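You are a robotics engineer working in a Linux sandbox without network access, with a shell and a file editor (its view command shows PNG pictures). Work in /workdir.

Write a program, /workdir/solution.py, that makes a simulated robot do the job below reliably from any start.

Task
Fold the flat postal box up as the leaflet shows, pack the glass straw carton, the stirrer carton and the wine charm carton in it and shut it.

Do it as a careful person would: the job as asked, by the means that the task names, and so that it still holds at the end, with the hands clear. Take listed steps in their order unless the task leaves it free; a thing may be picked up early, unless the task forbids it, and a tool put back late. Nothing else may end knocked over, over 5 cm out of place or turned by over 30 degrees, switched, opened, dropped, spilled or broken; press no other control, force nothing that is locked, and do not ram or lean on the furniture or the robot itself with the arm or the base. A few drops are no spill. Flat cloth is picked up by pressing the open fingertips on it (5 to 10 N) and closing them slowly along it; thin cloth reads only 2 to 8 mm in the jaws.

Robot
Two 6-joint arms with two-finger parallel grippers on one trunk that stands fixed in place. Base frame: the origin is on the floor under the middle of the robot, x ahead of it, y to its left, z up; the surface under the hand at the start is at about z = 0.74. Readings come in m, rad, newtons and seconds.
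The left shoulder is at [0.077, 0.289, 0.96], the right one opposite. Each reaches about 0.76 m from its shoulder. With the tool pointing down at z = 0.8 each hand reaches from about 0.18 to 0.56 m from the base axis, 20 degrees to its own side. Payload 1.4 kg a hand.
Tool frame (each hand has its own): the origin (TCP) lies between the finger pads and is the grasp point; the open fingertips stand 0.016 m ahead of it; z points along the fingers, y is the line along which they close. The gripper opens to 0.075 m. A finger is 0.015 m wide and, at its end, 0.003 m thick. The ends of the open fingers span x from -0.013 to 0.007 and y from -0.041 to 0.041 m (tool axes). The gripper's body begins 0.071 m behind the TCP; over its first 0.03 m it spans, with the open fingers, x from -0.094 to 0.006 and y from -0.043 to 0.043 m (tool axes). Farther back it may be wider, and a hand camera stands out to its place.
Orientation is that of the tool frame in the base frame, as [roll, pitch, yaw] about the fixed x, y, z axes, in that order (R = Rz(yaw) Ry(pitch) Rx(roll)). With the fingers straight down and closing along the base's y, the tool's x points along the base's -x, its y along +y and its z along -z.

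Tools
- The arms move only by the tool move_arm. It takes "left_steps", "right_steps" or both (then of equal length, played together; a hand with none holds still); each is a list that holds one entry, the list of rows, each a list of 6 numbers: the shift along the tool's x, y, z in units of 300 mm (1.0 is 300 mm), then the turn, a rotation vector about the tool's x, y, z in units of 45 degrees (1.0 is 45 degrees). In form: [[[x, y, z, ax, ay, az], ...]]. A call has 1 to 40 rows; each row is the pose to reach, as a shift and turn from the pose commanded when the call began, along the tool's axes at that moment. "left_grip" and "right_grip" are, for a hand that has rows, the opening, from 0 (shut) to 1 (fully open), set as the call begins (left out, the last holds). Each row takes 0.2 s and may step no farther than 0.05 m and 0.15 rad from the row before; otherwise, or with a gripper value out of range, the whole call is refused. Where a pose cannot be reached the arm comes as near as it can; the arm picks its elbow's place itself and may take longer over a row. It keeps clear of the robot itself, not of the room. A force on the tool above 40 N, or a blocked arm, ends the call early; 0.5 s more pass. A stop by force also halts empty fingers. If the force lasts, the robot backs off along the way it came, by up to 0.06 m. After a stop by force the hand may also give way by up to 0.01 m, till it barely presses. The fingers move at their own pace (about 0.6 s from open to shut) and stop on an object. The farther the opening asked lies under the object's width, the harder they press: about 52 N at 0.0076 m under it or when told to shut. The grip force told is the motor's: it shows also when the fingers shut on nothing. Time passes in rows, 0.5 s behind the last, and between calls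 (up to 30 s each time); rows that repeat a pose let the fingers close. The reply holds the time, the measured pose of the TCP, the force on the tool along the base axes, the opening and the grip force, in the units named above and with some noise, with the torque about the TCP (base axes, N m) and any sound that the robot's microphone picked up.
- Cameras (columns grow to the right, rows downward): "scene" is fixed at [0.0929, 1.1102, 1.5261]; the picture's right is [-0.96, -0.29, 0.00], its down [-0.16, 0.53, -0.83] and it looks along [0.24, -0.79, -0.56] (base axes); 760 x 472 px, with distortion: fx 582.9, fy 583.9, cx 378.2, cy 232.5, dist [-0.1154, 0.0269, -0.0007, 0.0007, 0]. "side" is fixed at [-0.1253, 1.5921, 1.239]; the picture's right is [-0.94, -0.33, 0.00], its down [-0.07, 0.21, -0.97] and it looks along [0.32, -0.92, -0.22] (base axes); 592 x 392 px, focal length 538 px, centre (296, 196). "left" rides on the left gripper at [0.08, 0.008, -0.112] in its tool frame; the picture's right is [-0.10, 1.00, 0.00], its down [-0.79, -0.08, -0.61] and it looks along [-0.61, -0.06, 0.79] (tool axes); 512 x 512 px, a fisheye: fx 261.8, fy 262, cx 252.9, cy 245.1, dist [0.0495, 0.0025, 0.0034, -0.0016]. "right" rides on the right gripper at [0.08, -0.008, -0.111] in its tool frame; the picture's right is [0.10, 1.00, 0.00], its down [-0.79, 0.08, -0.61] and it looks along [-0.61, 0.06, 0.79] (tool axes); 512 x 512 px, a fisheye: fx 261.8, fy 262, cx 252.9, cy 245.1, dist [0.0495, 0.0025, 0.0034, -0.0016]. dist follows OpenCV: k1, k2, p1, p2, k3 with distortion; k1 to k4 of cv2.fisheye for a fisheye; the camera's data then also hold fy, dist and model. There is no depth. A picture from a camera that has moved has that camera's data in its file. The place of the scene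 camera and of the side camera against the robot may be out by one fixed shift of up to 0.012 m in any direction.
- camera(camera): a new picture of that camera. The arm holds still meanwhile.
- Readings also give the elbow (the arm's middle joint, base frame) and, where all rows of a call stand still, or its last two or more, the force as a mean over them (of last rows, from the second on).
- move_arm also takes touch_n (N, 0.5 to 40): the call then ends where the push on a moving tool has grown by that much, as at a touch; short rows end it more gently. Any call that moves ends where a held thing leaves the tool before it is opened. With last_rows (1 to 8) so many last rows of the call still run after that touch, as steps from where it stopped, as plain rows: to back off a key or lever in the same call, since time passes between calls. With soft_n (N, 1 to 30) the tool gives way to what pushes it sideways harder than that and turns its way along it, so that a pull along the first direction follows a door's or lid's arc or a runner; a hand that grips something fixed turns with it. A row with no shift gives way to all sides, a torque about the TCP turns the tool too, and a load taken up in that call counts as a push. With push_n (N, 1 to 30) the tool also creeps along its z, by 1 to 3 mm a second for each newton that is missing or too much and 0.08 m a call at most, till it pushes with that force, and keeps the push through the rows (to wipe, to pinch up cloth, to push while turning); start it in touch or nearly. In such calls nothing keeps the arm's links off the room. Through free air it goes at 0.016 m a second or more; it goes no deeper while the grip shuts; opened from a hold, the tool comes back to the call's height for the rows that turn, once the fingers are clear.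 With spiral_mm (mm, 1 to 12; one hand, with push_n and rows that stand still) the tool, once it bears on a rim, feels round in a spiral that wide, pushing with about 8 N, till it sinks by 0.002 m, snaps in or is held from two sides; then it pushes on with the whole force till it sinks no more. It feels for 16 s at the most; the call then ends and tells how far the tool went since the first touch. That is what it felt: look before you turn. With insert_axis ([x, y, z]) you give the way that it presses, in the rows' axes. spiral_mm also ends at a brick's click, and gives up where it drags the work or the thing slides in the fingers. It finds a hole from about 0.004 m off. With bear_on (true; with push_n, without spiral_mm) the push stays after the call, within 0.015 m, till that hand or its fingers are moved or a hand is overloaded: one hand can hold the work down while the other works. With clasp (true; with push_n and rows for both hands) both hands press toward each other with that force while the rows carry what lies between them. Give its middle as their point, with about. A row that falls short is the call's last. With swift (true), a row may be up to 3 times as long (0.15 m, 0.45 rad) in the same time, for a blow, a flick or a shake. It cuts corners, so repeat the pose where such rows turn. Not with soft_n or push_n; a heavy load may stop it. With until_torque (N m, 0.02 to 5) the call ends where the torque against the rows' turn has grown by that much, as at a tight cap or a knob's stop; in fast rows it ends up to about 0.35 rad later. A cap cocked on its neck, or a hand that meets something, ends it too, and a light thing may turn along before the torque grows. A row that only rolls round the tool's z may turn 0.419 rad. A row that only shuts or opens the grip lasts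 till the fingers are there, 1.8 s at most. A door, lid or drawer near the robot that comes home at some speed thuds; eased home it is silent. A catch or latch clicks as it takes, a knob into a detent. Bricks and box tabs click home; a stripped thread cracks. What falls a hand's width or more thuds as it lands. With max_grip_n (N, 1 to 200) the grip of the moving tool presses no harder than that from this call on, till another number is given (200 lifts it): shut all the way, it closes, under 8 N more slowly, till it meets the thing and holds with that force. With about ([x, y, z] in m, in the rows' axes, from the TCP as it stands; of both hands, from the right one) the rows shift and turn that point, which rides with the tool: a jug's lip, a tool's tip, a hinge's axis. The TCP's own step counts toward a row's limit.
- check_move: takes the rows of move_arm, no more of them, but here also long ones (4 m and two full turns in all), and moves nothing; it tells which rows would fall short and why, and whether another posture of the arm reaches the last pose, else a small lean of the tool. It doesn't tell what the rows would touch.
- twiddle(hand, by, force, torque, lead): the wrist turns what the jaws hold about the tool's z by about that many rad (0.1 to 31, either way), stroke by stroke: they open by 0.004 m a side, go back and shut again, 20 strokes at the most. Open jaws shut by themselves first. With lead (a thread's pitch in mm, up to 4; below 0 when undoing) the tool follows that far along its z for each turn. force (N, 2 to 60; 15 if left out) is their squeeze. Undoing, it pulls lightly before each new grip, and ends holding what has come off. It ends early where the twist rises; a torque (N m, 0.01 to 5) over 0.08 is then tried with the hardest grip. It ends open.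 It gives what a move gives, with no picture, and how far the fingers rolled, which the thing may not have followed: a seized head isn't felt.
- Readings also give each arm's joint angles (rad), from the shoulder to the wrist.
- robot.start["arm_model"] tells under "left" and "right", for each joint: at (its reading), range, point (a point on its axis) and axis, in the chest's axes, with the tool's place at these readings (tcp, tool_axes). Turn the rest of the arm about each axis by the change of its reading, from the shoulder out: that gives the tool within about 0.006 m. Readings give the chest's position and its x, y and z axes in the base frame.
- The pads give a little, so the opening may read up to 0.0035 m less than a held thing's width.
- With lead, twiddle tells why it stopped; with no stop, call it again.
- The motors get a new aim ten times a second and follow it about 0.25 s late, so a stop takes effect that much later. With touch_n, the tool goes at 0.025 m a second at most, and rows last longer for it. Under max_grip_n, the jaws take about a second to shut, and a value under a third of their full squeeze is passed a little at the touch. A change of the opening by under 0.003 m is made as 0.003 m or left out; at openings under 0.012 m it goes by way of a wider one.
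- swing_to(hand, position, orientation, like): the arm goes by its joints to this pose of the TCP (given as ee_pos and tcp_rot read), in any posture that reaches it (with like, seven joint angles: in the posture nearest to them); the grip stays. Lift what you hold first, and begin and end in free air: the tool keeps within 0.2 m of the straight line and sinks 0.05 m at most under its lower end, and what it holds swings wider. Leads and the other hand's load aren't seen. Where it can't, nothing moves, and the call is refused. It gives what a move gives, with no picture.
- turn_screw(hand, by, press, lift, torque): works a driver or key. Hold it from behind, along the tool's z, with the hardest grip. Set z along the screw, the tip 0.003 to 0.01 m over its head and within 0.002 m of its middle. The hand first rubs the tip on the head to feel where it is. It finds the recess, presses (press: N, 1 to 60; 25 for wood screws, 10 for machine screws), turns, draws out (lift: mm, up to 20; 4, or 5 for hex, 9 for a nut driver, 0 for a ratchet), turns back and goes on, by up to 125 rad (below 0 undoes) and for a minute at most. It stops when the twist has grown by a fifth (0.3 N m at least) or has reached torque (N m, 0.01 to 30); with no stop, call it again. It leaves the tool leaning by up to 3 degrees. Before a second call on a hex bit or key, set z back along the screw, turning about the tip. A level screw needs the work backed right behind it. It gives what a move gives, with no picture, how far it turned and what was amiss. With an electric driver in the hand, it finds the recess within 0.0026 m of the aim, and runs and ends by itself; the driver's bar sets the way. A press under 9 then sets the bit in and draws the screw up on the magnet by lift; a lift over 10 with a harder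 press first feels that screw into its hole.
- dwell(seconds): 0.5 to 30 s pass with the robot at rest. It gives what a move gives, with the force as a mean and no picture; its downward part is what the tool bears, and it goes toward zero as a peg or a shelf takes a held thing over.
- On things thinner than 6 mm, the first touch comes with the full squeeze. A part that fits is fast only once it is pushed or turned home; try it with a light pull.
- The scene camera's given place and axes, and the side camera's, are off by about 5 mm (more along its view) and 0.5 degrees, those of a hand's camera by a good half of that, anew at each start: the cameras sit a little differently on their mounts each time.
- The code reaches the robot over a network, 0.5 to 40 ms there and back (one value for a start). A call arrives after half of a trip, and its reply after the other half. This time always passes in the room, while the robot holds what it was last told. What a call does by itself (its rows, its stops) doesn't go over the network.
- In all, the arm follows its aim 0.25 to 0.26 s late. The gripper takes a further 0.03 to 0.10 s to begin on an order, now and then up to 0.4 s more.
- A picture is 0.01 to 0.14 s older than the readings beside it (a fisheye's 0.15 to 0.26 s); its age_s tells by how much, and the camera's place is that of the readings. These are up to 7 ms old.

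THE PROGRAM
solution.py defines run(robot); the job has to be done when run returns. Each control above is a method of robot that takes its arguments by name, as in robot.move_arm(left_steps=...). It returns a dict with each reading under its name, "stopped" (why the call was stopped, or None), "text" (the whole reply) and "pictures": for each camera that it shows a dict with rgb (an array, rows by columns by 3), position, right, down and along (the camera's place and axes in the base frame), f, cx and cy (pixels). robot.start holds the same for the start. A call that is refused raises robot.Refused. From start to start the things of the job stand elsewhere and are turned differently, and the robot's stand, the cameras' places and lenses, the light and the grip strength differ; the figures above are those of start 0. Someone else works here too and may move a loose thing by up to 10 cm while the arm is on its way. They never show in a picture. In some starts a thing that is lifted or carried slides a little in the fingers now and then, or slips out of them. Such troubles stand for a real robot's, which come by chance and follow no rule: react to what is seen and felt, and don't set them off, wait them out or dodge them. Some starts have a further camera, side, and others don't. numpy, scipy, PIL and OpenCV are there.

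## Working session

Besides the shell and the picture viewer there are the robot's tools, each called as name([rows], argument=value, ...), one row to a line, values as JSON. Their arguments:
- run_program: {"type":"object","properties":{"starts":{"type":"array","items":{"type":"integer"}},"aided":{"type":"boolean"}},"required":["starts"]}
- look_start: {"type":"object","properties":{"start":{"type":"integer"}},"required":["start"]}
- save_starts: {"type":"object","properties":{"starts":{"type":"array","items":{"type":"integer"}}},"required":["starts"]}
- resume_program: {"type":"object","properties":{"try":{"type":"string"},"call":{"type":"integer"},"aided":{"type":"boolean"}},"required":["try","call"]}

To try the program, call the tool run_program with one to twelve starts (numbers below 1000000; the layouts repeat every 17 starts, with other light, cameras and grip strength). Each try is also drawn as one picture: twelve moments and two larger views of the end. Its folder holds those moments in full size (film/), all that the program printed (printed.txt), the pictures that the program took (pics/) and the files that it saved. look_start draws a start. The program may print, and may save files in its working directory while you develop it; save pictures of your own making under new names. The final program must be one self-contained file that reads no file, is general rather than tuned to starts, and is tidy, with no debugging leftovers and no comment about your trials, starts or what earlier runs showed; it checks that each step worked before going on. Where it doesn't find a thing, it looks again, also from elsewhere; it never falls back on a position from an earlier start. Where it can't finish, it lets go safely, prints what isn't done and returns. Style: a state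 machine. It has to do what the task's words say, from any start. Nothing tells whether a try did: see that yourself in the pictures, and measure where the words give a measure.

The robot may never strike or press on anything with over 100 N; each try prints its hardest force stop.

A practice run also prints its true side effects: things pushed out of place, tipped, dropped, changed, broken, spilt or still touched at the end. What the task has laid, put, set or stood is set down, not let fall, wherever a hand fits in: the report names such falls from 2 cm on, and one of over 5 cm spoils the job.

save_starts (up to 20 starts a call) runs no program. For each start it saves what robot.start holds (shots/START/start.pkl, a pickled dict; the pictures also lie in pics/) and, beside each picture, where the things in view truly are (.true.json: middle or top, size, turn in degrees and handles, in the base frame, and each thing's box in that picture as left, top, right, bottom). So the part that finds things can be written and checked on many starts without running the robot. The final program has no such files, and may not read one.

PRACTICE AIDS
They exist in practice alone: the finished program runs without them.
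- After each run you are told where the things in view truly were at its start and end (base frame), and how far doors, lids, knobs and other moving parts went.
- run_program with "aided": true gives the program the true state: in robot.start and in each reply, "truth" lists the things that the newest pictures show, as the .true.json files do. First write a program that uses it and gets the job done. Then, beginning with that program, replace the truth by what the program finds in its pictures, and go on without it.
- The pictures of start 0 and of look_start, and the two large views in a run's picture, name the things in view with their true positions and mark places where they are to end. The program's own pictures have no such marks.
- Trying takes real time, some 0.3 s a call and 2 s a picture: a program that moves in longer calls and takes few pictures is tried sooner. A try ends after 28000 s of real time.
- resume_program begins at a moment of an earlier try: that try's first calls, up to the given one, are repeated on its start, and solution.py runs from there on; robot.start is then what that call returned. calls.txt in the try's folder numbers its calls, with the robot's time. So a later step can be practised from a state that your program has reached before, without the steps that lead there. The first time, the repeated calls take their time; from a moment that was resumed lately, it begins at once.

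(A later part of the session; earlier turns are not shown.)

```bash
cd /workdir/src; cat d3_tracker.py d4_scene.py
```

```text
# ======================================================================== tracking the box
# One state holds the box's place, its angles, the faults of both arms, and a picture's own error of pose.

PLACE, ANGLES, WOBBLE = slice(0, 3), slice(3, 17), slice(53, 59)
FAULTS = {'left': slice(17, 35), 'right': slice(35, 53)}
ANGLE = {name: 3 + number for number, name in enumerate(HINGES)}
CARRIES = np.array([[name in with_children(parent) for parent in ['floor'] * 3 + HINGES] for name in PANELS])
RANGES = {'top': (-4, 190, 2), 'back': (-2, 96, 1), 'lid': (-12, 100, 1), 'flap': (-4, 112, 2),
          **dict.fromkeys(EARS, (-60, 135, 2))}
HAND_WOBBLE, FIXED_WOBBLE = np.repeat([0.0005, 0.002], 3), np.repeat([0.009, 0.009], 3)
DRIFT = np.r_[[0.4] * 3, [1] * 3, [0.4] * 3, np.zeros(9)] * 1e-3
ROUGHLY = (0.022, 0.022, 6)
FAIR_QUALITY = 0.3

Match = namedtuple('Match', 'view pose belief support amount')


class Belief(namedtuple('Belief', 'state covariance')):
    def loosened(self, index, spread):
        extra = np.zeros(len(self.state))
        extra[index] = np.square(spread)
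        return Belief(self.state, self.covariance + np.diag(extra))

    def reset(self, index, value, spread):
        state, covariance = self.state.copy(), self.covariance.copy()
        state[index], covariance[index], covariance[:, index] = value, 0, 0
        return Belief(state, covariance).loosened(index, spread)


def angles_in(state):
    return dict(zip(HINGES, state[ANGLES]))


def poses_in(state):
    return on_table(state[PLACE]) @ panel_poses(angles_in(state))


def camera_pose(view, state):
    correction = view.arm.camera_correction(state[FAULTS[view.name]]) if view.arm else np.eye(4)
    return correction @ view.given @ nudge(state[WOBBLE])


def bent(name, angle):
    """The angles for a hinge. The narrow top of the front wall cannot be seen apart from the inner wall."""
    top = min(0.7 * angle, 82)
    return {'top': top, 'inner': angle - top} if name == 'top' else {name: angle}


def peaks(offsets, odds, window):
    """For each piece, the offset and height of its best peak within about that window."""
    rows = np.arange(len(odds))
    best = (odds - 0.5 * (offsets / window) ** 2)[:, 1:-1].argmax(1) + 1
    for _ in range(3):
        best = np.clip(best + np.argmax([odds[rows, best + k] - 1e-6 * k * k for k in (-1, 0, 1)], 0) - 1,
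                       1, len(offsets) - 2)
    before, top, after = (odds[rows, best + k] for k in (-1, 0, 1))
    return offsets[best] + np.clip((before - after) / np.minimum(before - 2 * top + after, -1e-6) / 2, -1, 1), top


def support(*matches):
    return sum(match.support for match in matches)


def quality(*matches):
    """The mean log odds of the pieces that were in view, drawn toward 0 where these are few."""
    return support(*matches) / (sum(match.amount for match in matches) + 20)


class Tracker:
    """Fits the model of the box to the edges in pictures, and learns the arms' faults as it does so.

    `doubts` holds the expected angles of the hinges that have to be seen anew, `before` their last known ones,
    and `views` what has been seen since the box was last handled.
    """

    def __init__(self, arms):
        self.arms, self.doubts, self.before, self.views, self.lost = arms, {}, {}, [], False
        spread = np.r_[np.ones(3), np.full(14, 0.15), FAULT_SPREAD, FAULT_SPREAD, np.ones(6)]
        self.belief = Belief(np.r_[np.zeros(17), USUAL_FAULTS, USUAL_FAULTS, np.zeros(6)], np.diag(spread ** 2))
        self.usual_quality = defaultdict(lambda: 2 * FAIR_QUALITY)
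        self.random = np.random.default_rng(0)

    # ---- what the hands have done

    def put(self, place):
        self.belief, self.views = self.belief.reset(PLACE, place, [0.006, 0.006, 2]), []

    def assume(self, angles, spread=3):
        for name, angle in angles.items():
            self.belief = self.belief.reset(ANGLE[name], angle, spread)

    def expect(self, angles):
        """The box has been handled, and these hinges should have come to rest at about these angles."""
        raised = [ANGLE[name] for name, angle in angles_in(self.belief.state).items() if abs(angle) > 3]
        self.belief, self.views = self.belief.loosened(PLACE, [0.004, 0.004, 1]).loosened(raised, 1.5), []
        self.before = {**angles_in(self.belief.state), **{name: self.before[name] for name in self.doubts}}
        self.doubts.update(angles)
        for name, angle in angles.items():
            self.assume(bent(name, angle))

    # ---- one view

    def twists(self, view, state):
        """For each part of the state, how it moves the panels that it carries, or the world before the camera."""
        twists = np.zeros((len(state), 6))
        twists[0, :3], twists[1, :3] = X, Y
        for index, (panel, matrix) in enumerate(zip(PANELS.values(), poses_in(state)), 2):
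            point, axis = (panel.crease, panel.axis) if panel.parent else (NOTHING, UP)
            turn = np.radians(matrix[:3, :3] @ axis)
            twists[index] = np.r_[cross(apply(matrix, point), turn), turn]
        back = inverse(camera_pose(view, state))
        for index in np.r_[FAULTS.get(view.name, WOBBLE), WOBBLE]:
            change = camera_pose(view, state + np.eye(len(state))[index] * 1e-6) @ back
            twists[index] = -1e6 * change[[0, 1, 2, 2, 0, 1], [3, 3, 3, 1, 2, 0]]
        return twists

    def edges(self, view, state, twists):
        """The edges of all panels whose angle is not in doubt, and how they move with the state."""
        unsure = CARRIES[:, [ANGLE[name] for name in self.doubts]].any(1)
        edges = Edges(view.moved_to(camera_pose(view, state)), poses_in(state)[None], ~unsure[PIECES.panel])
        slopes = edges.levers() @ twists.T
        slopes[:, :ANGLES.stop] *= CARRIES[PIECES.panel[edges.piece]]
        return edges, slopes

    def climb(self, edges, slopes, reach):
        """Among steps of about 1 along each column of `slopes`, the one that brings the pieces on the most edges."""
        odds, rows = edges.odds(np.arange(-reach, reach + 1)), np.arange(len(slopes))
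        mean, root = np.zeros(slopes.shape[1]), np.eye(slopes.shape[1])
        for _ in range(5):
            steps = mean + self.random.standard_normal((500, len(mean))) @ root.T
            blurred = tolerant(odds, max(0.25 * np.median(norm(slopes @ root)), 0.8))
            columns = np.clip(np.rint(steps @ slopes.T).astype(int) + reach, 0, 2 * reach)
            best = steps[np.argsort(0.5 * dot(steps, steps) - 0.5 * blurred[rows, columns] @ edges.weight)[:40]]
            mean, root = best[:12].mean(0), np.linalg.cholesky(0.8 * np.cov(best.T) + 0.08 * root @ root.T)
        return mean

    def match(self, view, belief):
        """The belief that comes of fitting a view, beside what was believed before."""
        state, covariance = belief.reset(WOBBLE, 0, HAND_WOBBLE if view.arm else FIXED_WOBBLE)
        root, twists, step = np.linalg.cholesky(covariance), self.twists(view, state), np.zeros(len(state))
        for share in (1, 0.35, 0.12):
            edges, slopes = self.edges(view, state + root @ step, twists)
            slopes = (slopes @ root * share) * (edges.weight > 0)[:, None]
            spread = np.percentile(np.r_[norm(slopes), 0], 90)
            if spread < 1.5:
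                break
            main = np.linalg.eigh(slopes.T @ slopes)[1][:, -8:]
            step += main @ self.climb(edges, slopes @ main, int(min(3 * spread, 55)) + 2) * share
        offsets = np.arange(-6., 7)
        for window in (2.5, 1.5, 1.2):
            edges, slopes = self.edges(view, state + root @ step, twists)
            slopes, (found, heights) = slopes @ root, peaks(offsets, edges.odds(offsets), window)
            wanted = found + slopes @ step
            for _ in range(4):
                weights = edges.weight * np.clip(heights / 2, 0, 1) / (1 + ((wanted - slopes @ step) / window) ** 2) ** 2
                information = np.eye(len(root)) + slopes.T @ (slopes * weights[:, None])
                step = np.linalg.solve(information, slopes.T @ (weights * wanted))
        belief = Belief(state + root @ step, root @ np.linalg.solve(information, root.T))
        edges, _ = self.edges(view, belief.state, twists)
        return Match(view, edges.view.pose, belief, edges.score().sum(), edges.weight.sum())

    def accept(self, match):
        self.belief, match.view.pose = match.belief, match.pose
        self.views.append(match.view)
        self.usual_quality[match.view.name] += 0.2 * (quality(match) - self.usual_quality[match.view.name])
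        for hand, arm in self.arms.items():
            arm.faults = self.belief.state[FAULTS[hand]]

    def follow(self, view):
        """Take in a hand's view; returns whether it shows the box about where it was thought to be."""
        belief = self.belief.loosened(FAULTS[view.name], DRIFT)
        match, shifted = self.match(view, belief), self.match(view, belief.loosened(PLACE, ROUGHLY))
        if shifted.support > 1.15 * match.support + 10:
            match, self.views = shifted, []
        if quality(match) < max(FAIR_QUALITY, 0.45 * self.usual_quality[view.name]):
            return False
        self.accept(match)
        return True

    # ---- several views

    def places_of_card(self, views, count):
        """The places at which the box would cover the most of what has the colour of card."""
        cells = np.argwhere(BLANK[::30, ::30] >= 0) * 30
        flat = np.c_[cells / 1000 - 0.35, np.zeros(len(cells))]
        card = apply(panel_poses(angles_in(self.belief.state))[BLANK[tuple(cells.T)]], flat[:, None])[:, 0]
        wood = np.mgrid[-0.3:0.4:0.025, -0.25:0.25:0.025, :1].reshape(3, -1).T
        wood = wood[np.abs(cdist(wood[:, :2], card[:, :2]).min(1) - 0.04) < 0.012]
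        weights = np.r_[np.full(len(card), 1 / len(card)), np.full(len(wood), -1 / len(wood))]
        places = np.mgrid[0.24:0.66:0.02, -0.2:0.5:0.02, -180:180:10].reshape(3, -1).T
        ratings = np.zeros(len(places))
        for view, some in product(views, np.array_split(np.arange(len(places)), 40)):
            pixels = view.project(apply(on_table(places[some]), np.vstack([card, wood])))
            ratings[some] += sample(view.cardness, pixels) @ weights
        for _ in range(count):
            place = places[ratings.argmax()]
            ratings[effort(place, places) < 0.042] = -np.inf
            yield place

    def chain(self, views, belief):
        """Matches of all the views, each of which builds on the better ones."""
        if not views:
            return []
        match = max((self.match(view, belief) for view in views), key=quality)
        others = [view for view in views if view is not match.view]
        return [match] + self.chain(others, match.belief if quality(match) > FAIR_QUALITY else belief)

    def adopt(self, matches):
        """Accept those of a chain that are good, if they are good enough to tell that this is the box."""
        if quality(matches[0]) < 2 * FAIR_QUALITY and quality(*matches) < FAIR_QUALITY:
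            return False
        self.views, self.lost = [], False
        for match in matches:
            if quality(match) > FAIR_QUALITY:
                self.accept(match)
            else:
                match.view.pose = camera_pose(match.view, self.belief.reset(WOBBLE, 0, 0).state)
        return True

    def search(self, views):
        """Look for the box all over the table; returns whether it was found."""
        beliefs = [self.belief.reset(PLACE, self.belief.state[PLACE], [0.005, 0.005, 1])]
        beliefs += [self.belief.reset(PLACE, place, ROUGHLY) for place in self.places_of_card(views, 14)]
        if self.doubts:
            unturned = self.belief.reset([ANGLE[name] for name in self.doubts], [self.before[name] for name in self.doubts], 3)
            beliefs += [unturned.reset(PLACE, belief.state[PLACE], ROUGHLY) for belief in beliefs[:6]]
        return self.adopt(max((self.chain(views, belief) for belief in beliefs), key=lambda chain: support(*chain)))

    def calibrate(self, views):
        """Work out the arms' faults anew, from views all round the box; returns whether they fit."""
        belief = self.belief.reset(PLACE, self.belief.state[PLACE], ROUGHLY)
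        for index in FAULTS.values():
            belief = belief.reset(index, USUAL_FAULTS, FAULT_SPREAD)
        return self.adopt(self.chain(views, belief))

    def scan(self, name):
        """The likeliest angle of a hinge that is in doubt, and the chance that it lies within a few degrees."""
        carried, state = CARRIES[:, ANGLE[name]], self.belief.state
        loose = CARRIES[:, [ANGLE[other] for other in self.doubts if other != name and carried[NUMBER[other]]]].any(1)
        loose = loose[np.where(PIECES.sort == FOLD, PIECES.parent, PIECES.panel)]
        tried = np.arange(*RANGES.get(name, (-4, 135, 2)))
        poses = on_table(state[PLACE]) @ [panel_poses({**angles_in(state), **bent(name, angle)}) for angle in tried]
        odds = np.log(0.01 + np.exp(-0.5 * ((tried - self.doubts[name]) / 5) ** 2))
        moving = carried[PIECES.panel] & ~((PIECES.panel == NUMBER[name]) & (PIECES.sort == FOLD))
        for view in self.views:
            edges = Edges(view, poses, moving)
            scores = 0.6 * edges.score()
            own, others = (np.bincount(edges.state, scores * (loose[edges.piece] == kind), len(tried))
                           for kind in (False, True))
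            odds += np.logaddexp(own + np.logaddexp(others, 0), -3)
        chances = np.exp(odds - odds.max())
        near = np.abs(tried - tried[odds.argmax()]) < 5
        return np.average(tried[near], weights=chances[near]), chances[near].sum() / chances.sum()

    def resolve(self, least_chance):
        """Settle the doubts of which the views make sure enough, from the floor outward."""
        for name in HINGES:
            if name in self.doubts and PANELS[name].parent not in self.doubts:
                angle, chance = self.scan(name)
                if chance >= least_chance:
                    self.assume(bent(name, angle), 2)
                    del self.doubts[name]


# ======================================================================== the cartons

LYING_SPREAD = np.array([0.02, 0.02, 0.002, 0.002, 0.002, 0.3])
HELD_SPREAD = np.array([0.006, 0.002, 0.004, 0.01, 0.05, 0.01])
Sighting = namedtuple('Sighting', 'merit pose size')
Load = namedtuple('Load', 'carton grip balls')


def silhouette(size, eye):
    """Points on the outline of a block that stands on the origin, as it is seen from `eye`."""
    facing = np.array([-1, 1])[:, None] * (eye - size * UP / 2) > size / 2
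    points = []
    for axis, a, b in product(range(3), (0, 1), (0, 1)):
        first, second = (axis + 1) % 3, (axis + 2) % 3
        if facing[a, first] != facing[b, second]:
            shares = np.linspace(-0.42, 0.42, int(size[axis] / 0.01) + 3)
            points += [np.roll([share, a - 0.5, b - 0.5], axis) for share in shares]
    return (np.array(points) + UP / 2) * size


def unhidden(view, points, panels):
    """Which of the points neither an arm nor a panel hides."""
    rays = points - view.eye
    before_panels = cast(view.eye, unit(rays)[None], panels[None])[0][0] > norm(rays) - 0.008
    return before_panels & view.shows(shrunk(view.open, 2), view.project(points))


class Carton:
    """A carton is known by its hue. Its frame lies under its middle, with x along it.

    `slot` is its place in the box, and `berth` its pose in the box's frame once it has been packed.
    """

    def __init__(self, name, size, hues, slot):
        self.name, self.size, self.hues, self.slot = name, np.array(size), hues, slot
        self.pose, self.berth = None, None

    def top(self, carton_pose):
        """Points all over its upper face."""
        return apply(carton_pose, np.mgrid[-0.45:0.45:12j, -0.35:0.35:4j, 1:2].reshape(3, -1).T * self.size)

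    def gaps(self, points):
        local = apply(inverse(self.pose), points) - UP * self.size / 2
        return norm(np.maximum(np.abs(local) - self.size / 2, 0))

    def patches(self, view):
        """The patches of the carton's hue, closed over its print and its highlights."""
        hue, strength = view.colours(0.5)
        faint = view.open & (view.shade > 2.9) & (strength > 0.11) & ((hue - self.hues[0]) % 360 < np.ptp(self.hues))
        mask = ndimage.binary_propagation(shrunk(faint & (strength > 0.2), 1), mask=shrunk(faint, 1))
        mask = joined(patches(shrunk(grown(mask, 4), 3), 60), mask)
        return [ndimage.binary_fill_holes(patch) for patch in patches(shrunk(grown(mask, 16), 16), 60)[:3]]

    def shows_at(self, carton_pose, view, panels):
        """Whether a view has the carton's hue on most of what it would show of it at that pose."""
        points = self.top(carton_pose)
        pixels = view.project(points)[unhidden(view, points, panels)]
        return len(pixels) > 12 and view.shows(joined(self.patches(view), view.open), pixels).mean() > 0.6

    @staticmethod
    def fitted(view, patch, size, guess, spread, panels):
        """The pose near the guess at which a block's outline runs round the patch. The box's panels may hide it."""
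        inside, outside = (cv2.distanceTransform(np.uint8(mask), cv2.DIST_L2, 5) for mask in (patch, ~patch))
        distances, step = blur(outside - inside, 1), np.zeros(6)
        for window in (20, 10, 6, 4, 3, 2, 2):
            poses = np.array([guess @ nudge((step + change) * spread) for change in 0.04 * np.eye(7, 6, -1)])
            points = apply(poses, silhouette(size, apply(inverse(poses[0]), view.eye)))
            seen, misses = unhidden(view, points[0], panels), sample(distances, view.project(points))
            slopes, weights = (misses[1:] - misses[0]) / 0.04, seen / (1 + (misses[0] / window) ** 2) ** 2
            step -= np.linalg.solve((slopes * weights) @ slopes.T + np.eye(6), (slopes * weights) @ misses[0] + step)
        hits = seen & (np.abs(misses[0]) < 2.5)
        return Sighting(hits.mean() - 0.5 * (seen & ~hits).mean(), guess @ nudge(step * spread), size)

    def sightings(self, view, panels):
        """How the carton might lie to show as it does: on its broad face, or on its narrow one."""
        length, (height, width) = self.size[0], sorted(self.size[1:])
        for patch, size in product(self.patches(view), np.array([[length, width, height], [length, height, width]])):
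            spots = view.on_level(np.argwhere(patch)[:, ::-1], TABLE + 0.003 + 0.7 * size[2])
            middle, (first, second), turn = cv2.minAreaRect(np.float32(spots[:, :2] * 1000))
            guess = pose(np.r_[middle, 3] / 1000 + UP * TABLE, about(UP, turn + 90 * (first < second)))
            guesses = [guess] if max(first, second) > 400 * length else []
            if self.pose is not None and norm(self.pose[:2, 3] - guess[:2, 3]) < 0.04:
                guesses.append(on_table(place_of(self.pose)) @ pose(UP * 0.003))
            for guess in guesses:
                sighting = self.fitted(view, patch, size, guess, LYING_SPREAD, panels)
                yield sighting._replace(merit=sighting.merit - 0.15 * (size[2] > height) - norm(view.eye - guess[:3, 3]) / 5)


# ======================================================================== all that is known

class Scene:
    """The arms, the box, the cartons and the room round them, as far as they have been seen."""

    def __init__(self, start):
        self.arms = {hand: Arm(hand, start) for hand in SIDE}
        self.tracker, self.carried = Tracker(self.arms), None
        self.cartons = [Carton('glass straw carton', (0.125, 0.04, 0.019), (155, 210), (0.007, 0)),
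                        Carton('stirrer carton', (0.115, 0.034, 0.018), (-90, -36), (0.003, -0.05)),
                        Carton('wine charm carton', (0.075, 0.045, 0.02), (-32, 25), (0.003, 0.054))]
        self.furniture = self.room = Room(TALLEST, (0, 0.2))

    @property
    def box(self):
        return on_table(self.tracker.belief.state[PLACE])

    @property
    def angles(self):
        return angles_in(self.tracker.belief.state)

    @property
    def panels(self):
        return poses_in(self.tracker.belief.state)

    def find(self, carton, views, least_merit=0.35):
        """Place a carton where the best of the views shows it; returns whether any does."""
        sightings = [sighting for view in views for sighting in carton.sightings(view, self.panels)]
        merit, found, size = max(sightings, key=lambda sighting: sighting.merit, default=(0, None, None))
        if merit < least_merit:
            return False
        place = place_of(found)
        if carton.pose is not None and carton.pose[:3, 0] @ found[:3, 0] < 0:
            place[2] += 180
        carton.pose, carton.size = on_table(place) @ pose(UP * 0.004), size
        self.note_cartons()
        return True

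    def in_box(self, carton):
        if carton.pose is None or self.angles['front'] < 80:
            return False
        return (np.abs(apply(inverse(self.box), carton.pose[:3, 3])[:2]) < [0.06, 0.09]).all()

    def furnish(self, views):
        self.furniture = Room.carved([view for view in views if view.arm])
        middles = [carton.pose[:3, 3] for carton in self.cartons if carton.pose is not None]
        if middles:
            self.furniture = self.furniture.with_tray(np.mean(middles, 0))
        self.note_cartons()

    def others(self, carton):
        """The other cartons whose places are known; those that are packed go along with the box."""
        for other in self.cartons:
            if other.berth is not None:
                other.pose = self.box @ other.berth
        return [other for other in self.cartons if other is not carton and other.pose is not None]

    def note_cartons(self):
        lying = self.others(self.carried and self.carried.carton)
        self.room = self.furniture.with_cartons([carton for carton in lying if not self.in_box(carton)])

    def bed(self, carton):
        """The height at which a carton comes to lie in its slot: on the floor, or on one that has fallen there."""
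        outline = apply(self.box, carton.top(pose([*carton.slot, -0.01])))
        return CARD + max([other.size[2] for other in self.others(carton) if other.gaps(outline).min() < 0.008], default=0)

    def pick_up(self, carton, grip):
        balls = np.array(list(product((-0.4, 0, 0.4), (-0.3, 0.3), [0.5]))) * carton.size
        self.carried = Load(carton, grip, apply(inverse(grip.tool), balls))
        self.note_cartons()

    def see_grip(self, view):
        """Correct the grip for how far the carried carton has slid lengthwise in the jaws."""
        carton, grip, _ = self.carried
        guess = view.arm.tool @ inverse(grip.tool)
        sightings = [carton.fitted(view, patch, carton.size, guess, HELD_SPREAD, self.panels) for patch in carton.patches(view)]
        best = max(sightings, key=lambda sighting: sighting.merit, default=None)
        if best and best.merit > 0.3:
            slid = (inverse(guess) @ best.pose)[0, 3]
            self.pick_up(carton, grip.shifted(-X * slid * (abs(slid) > 0.003)))
```

```bash
cd /workdir/src; cat e_motion.py f_planner.py
```

```text
# ======================================================================== motion

PARK = {hand: Way([0.37, 0.08 + 0.31 * side, 1.03], about(Y, -20) @ DOWN) for hand, side in SIDE.items()}
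EASY_JOINTS = LIMITS[0] + [0.12, 0.12, 0.8, 0.12, 0.12, 0.12], LIMITS[1] - 0.12


def rows_between(start, end):
    """Commanded poses from start to end, each within what one row may do."""
    change = inverse(start) @ end
    shift, turn = change[:3, 3], rotation_vector(change[:3, :3])
    count = int(max(norm(shift) / 0.048, norm(turn) / 0.145)) + 1
    return [start @ nudge(np.r_[shift, turn] * (k + 1) / count) for k in range(count)]


def row_of(change):
    return np.r_[change[:3, 3] / 0.3, rotation_vector(change[:3, :3]) / (np.pi / 4)].tolist()


class Hands:
    """Moves the two arms: round what stands on the table, and against the card with a given force."""

    def __init__(self, robot, scene):
        self.robot, self.scene, self.arms = robot, scene, scene.arms
        self.time, self.heard = robot.start['time'], ''
        self.random = np.random.default_rng(0)

    def __getitem__(self, hand):
        return self.arms[hand]

    def call(self, control, **arguments):
        try:
            reply = getattr(self.robot, control)(**arguments)
        except self.robot.Refused as refusal:
            raise Trouble(f'{control} was refused: {refusal}') from refusal
        self.time = reply['time']
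        self.heard += str(reply.get('heard', ''))
        for arm in self.arms.values():
            arm.read(reply)
        return reply

    def wait(self, seconds):
        self.call('dwell', seconds=seconds)

    def picture(self, camera):
        return self.robot.camera(camera=camera)['pictures'][camera]

    def move(self, paths, grips=None, step=0.025, turn=0.1, sense=None, **options):
        """Take each hand through its list of ways; `grips` are openings that are set as the move begins."""
        commands = {}
        for hand, ways in paths.items():
            arm, poses = self[hand], [self[hand].command]
            for goal in ways:
                for way in arm.way.steps_to(goal, step, turn):
                    poses += rows_between(poses[-1], arm.aim(way, sense))
            commands[hand] = poses[1:]
        self.play(commands, grips or {}, options)

    def play(self, commands, grips, options):
        """Send commanded poses to the robot, and go on with them where a call ends early for no grave reason."""
        while commands:
            count = max(map(len, commands.values()))
            commands = {hand: poses + poses[-1:] * (count - len(poses)) for hand, poses in commands.items()}
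            arguments, done = dict(options), min(count, 40)
            for hand, poses in commands.items():
                arguments[hand + '_steps'] = [[row_of(row) for row in inverse(self[hand].command) @ poses[:done]]]
                if hand in grips:
                    self[hand].grip = grips[hand]
                    arguments[hand + '_grip'] = grips[hand] / WIDE
            reply, grips = self.call('move_arm', **arguments), {}
            slip = re.search(r'row (\d+).*left the tool', reply['stopped'] or '')
            if slip and not self.scene.carried:
                done = min(int(slip[1]), done) - 1
                commands = {hand: commands.get(hand, [arm.command] * count) for hand, arm in self.arms.items()}
                for arm in self.arms.values():
                    arm.command, arm.adrift = arm.reading, True
            else:
                done = self.rows_played(reply, done)
                for hand, poses in commands.items():
                    self[hand].command = poses[done - 1]
            commands = {hand: rows_between(self[hand].command, poses[done]) + poses[done + 1:]
                        for hand, poses in commands.items() if done < count}

    def rows_played(self, reply, sent):
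        """Raises Trouble if the call was stopped, or if an arm fell well short of the row with which it ended."""
        shorts = np.array(re.findall(r'row (\d+):[^;]*; short by ([\d.]+) m and ([\d.]+) rad', reply['text']), float)
        if reply['stopped'] or (shorts.reshape(-1, 3)[:, 1:] > [0.02, 0.12]).any():
            for arm in self.arms.values():
                arm.forget_aim()
            raise Trouble(reply['stopped'] or 'an arm fell short of its way')
        for arm in self.arms.values():
            arm.adrift |= len(shorts) > 0
        return int(shorts[0, 0]) if len(shorts) else sent

    def grip(self, hand, opening, force=200):
        self.play({hand: [self[hand].command] * 3}, {hand: opening}, {'max_grip_n': force})

    def settle(self, hand):
        """Give the arm its aim outright, since shifts from an unknown command would keep its error."""
        arm = self[hand]
        command = arm.aim(arm.way)
        like = np.insert(arm.joints, 2, 0).tolist()
        orientation = Rotation.from_matrix(command[:3, :3]).as_euler('xyz').tolist()
        reply = self.call('swing_to', hand=hand, position=command[:3, 3].tolist(), orientation=orientation, like=like)
        arm.command, arm.adrift = command, False
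        self.rows_played(reply, 0)

    def route(self, hand, goal, opening):
        """Ways to the goal that keep clear of the box, the other arm and everything else."""
        scene, start = self.scene, self[hand].way
        other, panels = self[OTHER[hand]].balls, scene.box @ panel_poses(scene.angles)

        def clearance(joints):
            balls, radii = arm_balls(hand, joints, opening), RADII
            between_arms = apart(balls, other) - 0.015
            if scene.carried:
                load = apply(links_at(hand, joints).tool, scene.carried.balls)
                balls, radii = np.hstack([balls, load]), np.r_[RADII, [0.015] * load.shape[1]]
            gaps = np.minimum(panel_gaps(balls, panels).min(1), np.minimum(scene.room.gaps(balls), balls[..., 2] - TABLE))
            return np.minimum((gaps - radii).min(1), between_arms), balls[:, 0]

        def raised(way, shift):
            return np.clip(solve_arm(hand, way.shifted(shift).tool)[0], *EASY_JOINTS)

        def detours():
            yield []
            park = raised(PARK[hand], NOTHING)
            for height in (0.05, 0.11, 0.18):
                first, last = raised(start, UP * height), raised(goal, UP * height)
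                yield from ([first], [last], [first, last], [first, park, last])
            for k in range(150):
                shifts = self.random.normal([0, 0.04 * SIDE[hand], 0.1], 0.06, (2, 3))
                yield [raised(start, shifts[0])] + [park] * (k % 2) + [raised(goal, shifts[1])]

        ends = solve_arm(hand, np.array([start.tool, goal.tool]))[0]
        (end_gaps, end_tips), best, least_lack = clearance(ends), None, 0.012
        for detour in detours():
            corners, path = [ends[0], *detour, ends[1]], []
            for a, b in zip(corners, corners[1:]):
                count = int(np.abs((b - a) * [1.5, 1.5, 1.3, 1, 1, 0.6]).max() / 0.07) + 1
                path += list(np.linspace(a, b, count + 1)[1:])
            gaps, tips = clearance(np.array(path))
            lack = (np.minimum(0.022, (end_gaps + 0.2 * cdist(tips, end_tips)).min(1)) - 0.003 - gaps).max()
            if lack < least_lack:
                best, least_lack = np.array(path), lack
            if lack <= 0:
                break
        if best is None:
            raise Trouble(f'there is no free way for the {hand} arm')
        return [Way(apply(tool, goal.at), tool[:3, :3], at=goal.at) for tool in links_at(hand, best).tool]

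    def travel(self, hand, goal, opening=None):
        arm = self[hand]
        if opening is not None and opening < arm.grip:
            self.grip(hand, opening)
        grips = {} if opening in (None, arm.grip) else {hand: opening}
        ways = self.route(hand, goal, max(arm.opening, opening or 0))
        self.move({hand: ways}, grips, step=0.04, turn=0.14)
        if arm.adrift:
            self.settle(hand)

    def park(self, hand):
        if norm(self[hand].way.tool - PARK[hand].tool).max() > 0.002:
            self.travel(hand, PARK[hand])

    def press(self, hand, way):
        """Come down on a way from above, gently, and then push with its force."""
        above = [way.shifted(UP * height) for height in (0.012, 0.005, 0.001)]
        self.move({hand: above + [way.pushing(-UP * 3), way]})

    def lift(self, hand, height=0.06):
        way = self[hand].way.shifted()
        self.move({hand: [way, way, way.shifted(UP * height)]})

    def follow(self, hand, stops, leeway, step=0.008):
        """Go through the stops, and make up for the arm's give by up to `leeway` along each of the box's axes."""
        arm, axes, ahead = self[hand], self.scene.box[:3, :3], np.zeros(3)
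        for stop in stops:
            most = np.array(leeway(stop))
            for attempt in range(5):
                ahead = np.clip(ahead, -most, most)
                grips = {} if stop.opening == arm.grip else {hand: stop.opening}
                self.move({hand: [stop.way.adjusted(axes @ ahead)]}, grips, step=step)
                error = (arm.point - stop.way.point) @ axes
                ahead -= 0.7 * error
                if norm(error[most > 0.01]) < 0.004 + 0.001 * attempt:
                    break

    def push_round(self, hand, stops, name, step=0.006, keep=0.6, most=8):
        """Turn a panel through the stops, in steps from where the hand has got to, with the force that it takes.

        Returns whether the hand came to the end without slipping off.
        """
        arm, ways = self[hand], [stop.way for stop in stops]
        normals = [self.scene.box[:3, :3] @ hinge(name, stop.angles).normal for stop in stops]
        marks = np.cumsum([0] + [norm(b.point - apply(a.tool, b.at)) for a, b in zip(ways, ways[1:])])
        end = marks[-1]

        def place(distance):
            position = np.interp(distance, marks, np.arange(len(ways)))
            i = min(int(position), len(ways) - 2)
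            share = position - i
            return ways[i].toward(ways[i + 1], share), unit(normals[i] * (1 - share) + normals[i + 1] * share)

        aim, extra, offset = 0, 0, NOTHING
        for count in range(int(end / step * 1.6) + 12):
            way, normal = place(aim)
            before, after = place(min(aim, end - 0.002) - 0.004)[0], place(aim + 0.002)[0]
            tangent = unit(after.point - apply(before.tool, after.at))
            sense = (solve_arm(hand, after.tool)[0] - solve_arm(hand, before.tool)[0]) / 0.002 if count else None
            self.move({hand: [way.adjusted(offset, normal * extra)]}, step=step * 1.5, sense=sense)
            lag = (way.point - arm.point) @ tangent
            aside = arm.point - way.point + lag * tangent
            if norm(aside) > 0.016 or lag < -0.025:
                return False
            if aim == end and lag < 0.003:
                return True
            if count:
                stiffness = 1 / ((jacobian(hand, arm.joints)[:, :3] @ normal) ** 2 / STIFFNESS).sum()
                extra = np.clip(extra + 0.6 * max(200, stiffness) * lag, -3, most)
            offset, aim = aside * keep, min(max(aim - lag, 0) + step, end)
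        return False


# ======================================================================== the planner
# A step offers each hand many options, as stops in the box's frame. The planner picks those that
# the arms reach and that leave the most room, and finds a better place for the box if there are none.

Stop = namedtuple('Stop', 'phase way opening angles')
Option = namedtuple('Option', 'merit touch stops detail', defaults=[None])
Fits = namedtuple('Fits', 'numbers merits rooms shares balls')
Plan = namedtuple('Plan', 'score worker holder')
LEAST_ROOM, AMPLE_ROOM = 0.003, 0.02
THINGS = 'things'


def rating(merits, rooms):
    return np.where(rooms > LEAST_ROOM, merits + np.minimum(rooms / AMPLE_ROOM, 1), -np.inf)


class Stance:
    """An option that a hand has taken up; `share` is the part of the forces that the arm is strong enough for."""

    def __init__(self, hand, option, share):
        self.hand, self.option, self.share = hand, option, share

    def path(self, scene):
        """The stops by their phase, for the box as it is now."""
        path = defaultdict(list)
        for stop in self.option.stops(scene.angles):
            way = stop.way.adjusted(NOTHING, stop.way.force * (self.share - 1)).within(scene.box)
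            path[stop.phase].append(stop._replace(way=way))
        return path


def ways_of(*phases):
    return [stop.way for stops in phases for stop in stops]


class Choices:
    """The options of one hand in which its gripper clears the box, as arrays over option and stop."""

    def __init__(self, options, angles, presses=False):
        paths = [list(option.stops(angles)) for option in options]

        def table(value):
            return np.array([[value(stop) for stop in path] for path in paths])

        tools, openings = table(lambda stop: stop.way.tool), table(lambda stop: stop.opening)
        poses, wrenches = table(lambda stop: panel_poses(stop.angles)), table(lambda stop: stop.way.wrench)
        balls = gripper_balls(tools, openings)
        gaps = panel_gaps(balls.astype(np.float32), poses.astype(np.float32)).min(1) - GRIPPER[:, 3]
        touched = np.array([[name in option.touch for name in PANELS] for option in options])
        gaps[..., :FINGERS] += np.where(touched, 1, 0.004)[..., None]
        rooms = np.minimum(gaps.min((1, 2)), (balls[..., 2] - GRIPPER[:, 3])[..., FINGERS:].min((1, 2)))
        kept = np.flatnonzero(rooms > LEAST_ROOM)
        self.options, self.presses = [options[number] for number in kept], presses
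        self.merits, self.rooms = np.array([option.merit for option in self.options]), rooms[kept]
        self.tools, self.openings, self.poses, self.wrenches = tools[kept], openings[kept], poses[kept], wrenches[kept]
        self.together = np.array([stop.phase not in ('above', 'alone') for stop in paths[0]])
        self.among_things = THINGS in options[0].touch

    def hopes(self, hand, boxes):
        """For poses of the box, a rating that no option passes there."""
        stops = np.unique(np.linspace(0, self.together.sum() - 1, 4).astype(int))
        margins = solve_arm(hand, boxes[:, None, None] @ self.tools[:, self.together][:, stops])[1].min(2)
        return rating(self.merits, np.minimum(self.rooms, 0.1 * margins)).max(1, initial=-np.inf)

    def fits(self, hand, box, room, most):
        """The best options with the box at that pose, the very best first."""
        joints, margins = solve_arm(hand, box @ self.tools)
        numbers = np.flatnonzero(0.1 * margins.min(1) > LEAST_ROOM)
        joints, merits, shares = joints[numbers], self.merits[numbers], np.ones(len(numbers))
        wrenches = self.wrenches[numbers] @ np.kron(np.eye(2), box[:3, :3].T)
        jacobians = jacobian(hand, joints)
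        gives = (jacobians @ wrenches[..., None])[..., 0] / STIFFNESS
        if self.presses:
            shares = np.minimum(1, 0.1 / norm(gives[:, 1, None] @ jacobians[:, 1, :, :3])[:, 0])
            merits = merits + 2 * (shares - 1)
        loaded = joints + gives * shares[:, None, None]
        rooms = np.minimum(self.rooms[numbers], 0.1 * np.minimum(margins[numbers], limit_margin(loaded)).min(1))
        best = np.argsort(-rating(merits, rooms))[:most]
        numbers, joints, loaded = numbers[best], joints[best], loaded[best]

        balls = arm_balls(hand, joints, self.openings[numbers])
        links = slice(len(GRIPPER), len(GRIPPER) + 3)
        around = room.gaps(balls) - RADII
        around[..., :FINGERS] += 1 if self.among_things else 0.004
        beyond_edge = np.where(balls[..., 0, 2] < TABLE + 0.008, room.behind_edge(balls[..., 0, :]), 1)
        to_panels = panel_gaps(balls[..., links, :], box @ self.poses[numbers]).min(2) - RADII[links]
        over_table = (balls[..., 2] - RADII - TABLE)[..., FINGERS:]
        rooms = np.min([rooms[best], beyond_edge.min(1)] + [g.min((1, 2)) for g in (around, to_panels, over_table)], 0)

        hardest = norm(self.wrenches[..., :3]).sum(0).argmax()
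        pushing = arm_balls(hand, loaded[:, [hardest]], self.openings[numbers][:, [hardest]])
        balls = np.concatenate([balls[:, self.together], pushing], 1)
        ratings = rating(merits[best], rooms)
        order = np.argsort(-ratings)[:np.isfinite(ratings).sum()]
        return Fits(numbers[order], merits[best][order], rooms[order], shares[best][order], balls[order])

    def best(self, box, room):
        """The best rating that either hand gets with the box at that pose."""
        fits = [self.fits(hand, box, room, 20) for hand in SIDE]
        return max(rating(fit.merits, fit.rooms).max(initial=-np.inf) for fit in fits)

    def stance(self, hand, fits, index):
        return Stance(hand, self.options[fits.numbers[index]], fits.shares[index])


class Step:
    """The choices of the working hand and of the one that holds the box, and the place that suits them best."""

    def __init__(self, work, hold=None, home=None, hands=tuple(SIDE), in_line=0):
        self.work, self.hold, self.home, self.hands, self.in_line = work, hold, home, hands, in_line

    def hopes(self, boxes):
        return np.max([self.work.hopes(hand, boxes) + (self.hold.hopes(OTHER[hand], boxes) if self.hold else 1)
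                       for hand in self.hands], 0)

    def plan(self, box, room, least=-np.inf):
        """The best plan that scores more than `least`, or None."""
        best = None
        for hand in self.hands:
            workers = self.work.fits(hand, box, room, 40)
            if len(workers.numbers):
                plans = self.pairs(hand, workers, box, room, least) if self.hold else self.alone(hand, workers)
                for plan in plans:
                    if plan.score > least:
                        best, least = plan, plan.score
        return best

    def alone(self, hand, workers):
        yield Plan(rating(workers.merits, workers.rooms)[0] + 1, self.work.stance(hand, workers, 0), None)

    def pairs(self, hand, workers, box, room, least):
        """Ever better plans in which the other hand holds the box, clear of the working one."""
        holders = self.hold.fits(OTHER[hand], box, room, 300)
        hopes, sideways = rating(holders.merits, holders.rooms), self.hold.tools[holders.numbers, 1, 1, 3]
        for index, score in enumerate(rating(workers.merits, workers.rooms)):
            offsets = self.in_line * np.abs(sideways - self.work.tools[workers.numbers[index], -1, 1, 3])
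            for first in range(0, len(hopes), 20):
                if score + hopes[first] <= least:
                    break
                part = slice(first, first + 20)
                spare = apart(holders.balls[part], workers.balls[index, ::-2]).min(1) - 0.02
                scores = score + rating(holders.merits[part], np.minimum(holders.rooms[part], spare)) - offsets[part]
                if scores.max() > least:
                    least = scores.max()
                    yield Plan(least, self.work.stance(hand, workers, index),
                               self.hold.stance(OTHER[hand], holders, first + scores.argmax()))


def places_between(start, goals, count=25):
    change = goals - start
    change[..., 2] = wrap(change[..., 2])
    return start + change[..., None, :] * np.linspace(0, 1, count)[:, None]


class Ground:
    """The places to which the box can be slid."""

    def __init__(self, scene):
        self.room, self.outline, self.here = scene.room, outline_points(scene.angles), place_of(scene.box)
        self.margin = min(0.02, self.clearance(self.here) - 0.003)

    def clearance(self, places):
        boxes = on_table(places)
        floor = apply(boxes, np.c_[PANELS['floor'].outline, np.zeros(4)])
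        return np.minimum(self.room.gaps(apply(boxes, self.outline)).min(-1), self.room.behind_edge(floor).min(-1))

    def stations(self, home):
        """Free places round `home`, the nearest first."""
        shifts = product(np.arange(-8, 9) * 0.025, np.arange(-14, 9) * 0.025, np.arange(-180, 180, 12))
        places = np.array(list(shifts)) + home
        places = places[self.clearance(places) > 0.02]
        return places[np.argsort(effort(home, places))]

    def path_to(self, goal):
        """Places on a free way to the goal, straight or round one corner; None if there is no such way."""
        corners = np.vstack([(self.here + places_between(self.here, goal)[-1]) / 2, self.stations(goal)])
        corners = corners[np.argsort(effort(self.here, corners) + effort(goal, corners), kind='stable')]
        for some in np.array_split(corners[:3000], 30):
            paths = np.hstack([places_between(self.here, some, 15), places_between(goal, some, 15)[:, -2::-1]])
            free = self.clearance(paths).min(1) > self.margin
            if free.any():
                return paths[free.argmax()]
        return None


def better_place(step, scene, least):
    """The way to a place where the step scores more than `least`, after a charge for being far from its home."""
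    ground, best = Ground(scene), None
    places = ground.stations(step.home)
    for some in np.array_split(places[:1500], 10):
        charges = 4 * effort(step.home, some)
        hopes = step.hopes(on_table(some)) - charges if len(some) else []
        for index in np.argsort(hopes)[::-1][:8]:
            plan = hopes[index] > least and step.plan(on_table(some[index]), scene.room, least + charges[index])
            path = ground.path_to(some[index]) if plan else None
            if path is not None:
                best, least = path, plan.score - charges[index] + 0.05
        if best is not None and least > 1 - charges.max():
            break
    return best


def best_slide(choices, places, scene):
    """The grip in which one hand takes the box farthest along the places, and the places that it gets to."""
    slides = []
    for hand in SIDE:
        fits = choices.fits(hand, scene.box, scene.room, 20)
        for index, number in enumerate(fits.numbers):
            joints, margins = solve_arm(hand, on_table(places)[:, None] @ choices.tools[number])
            gaps = (scene.room.gaps(arm_balls(hand, joints, choices.openings[number])) - RADII).min(-1)
            rooms = np.minimum.accumulate(np.minimum(0.1 * margins, gaps).min(1))
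            count = np.count_nonzero(rooms > 2 * LEAST_ROOM)
            if count > 2:
                score = 6 * count / len(places) + rating(fits.merits[index], min(fits.rooms[index], rooms[count - 1]))
                slides.append((score, choices.stance(hand, fits, index), places[:count]))
    return max(slides, key=lambda slide: slide[0])[1:] if slides else None
```

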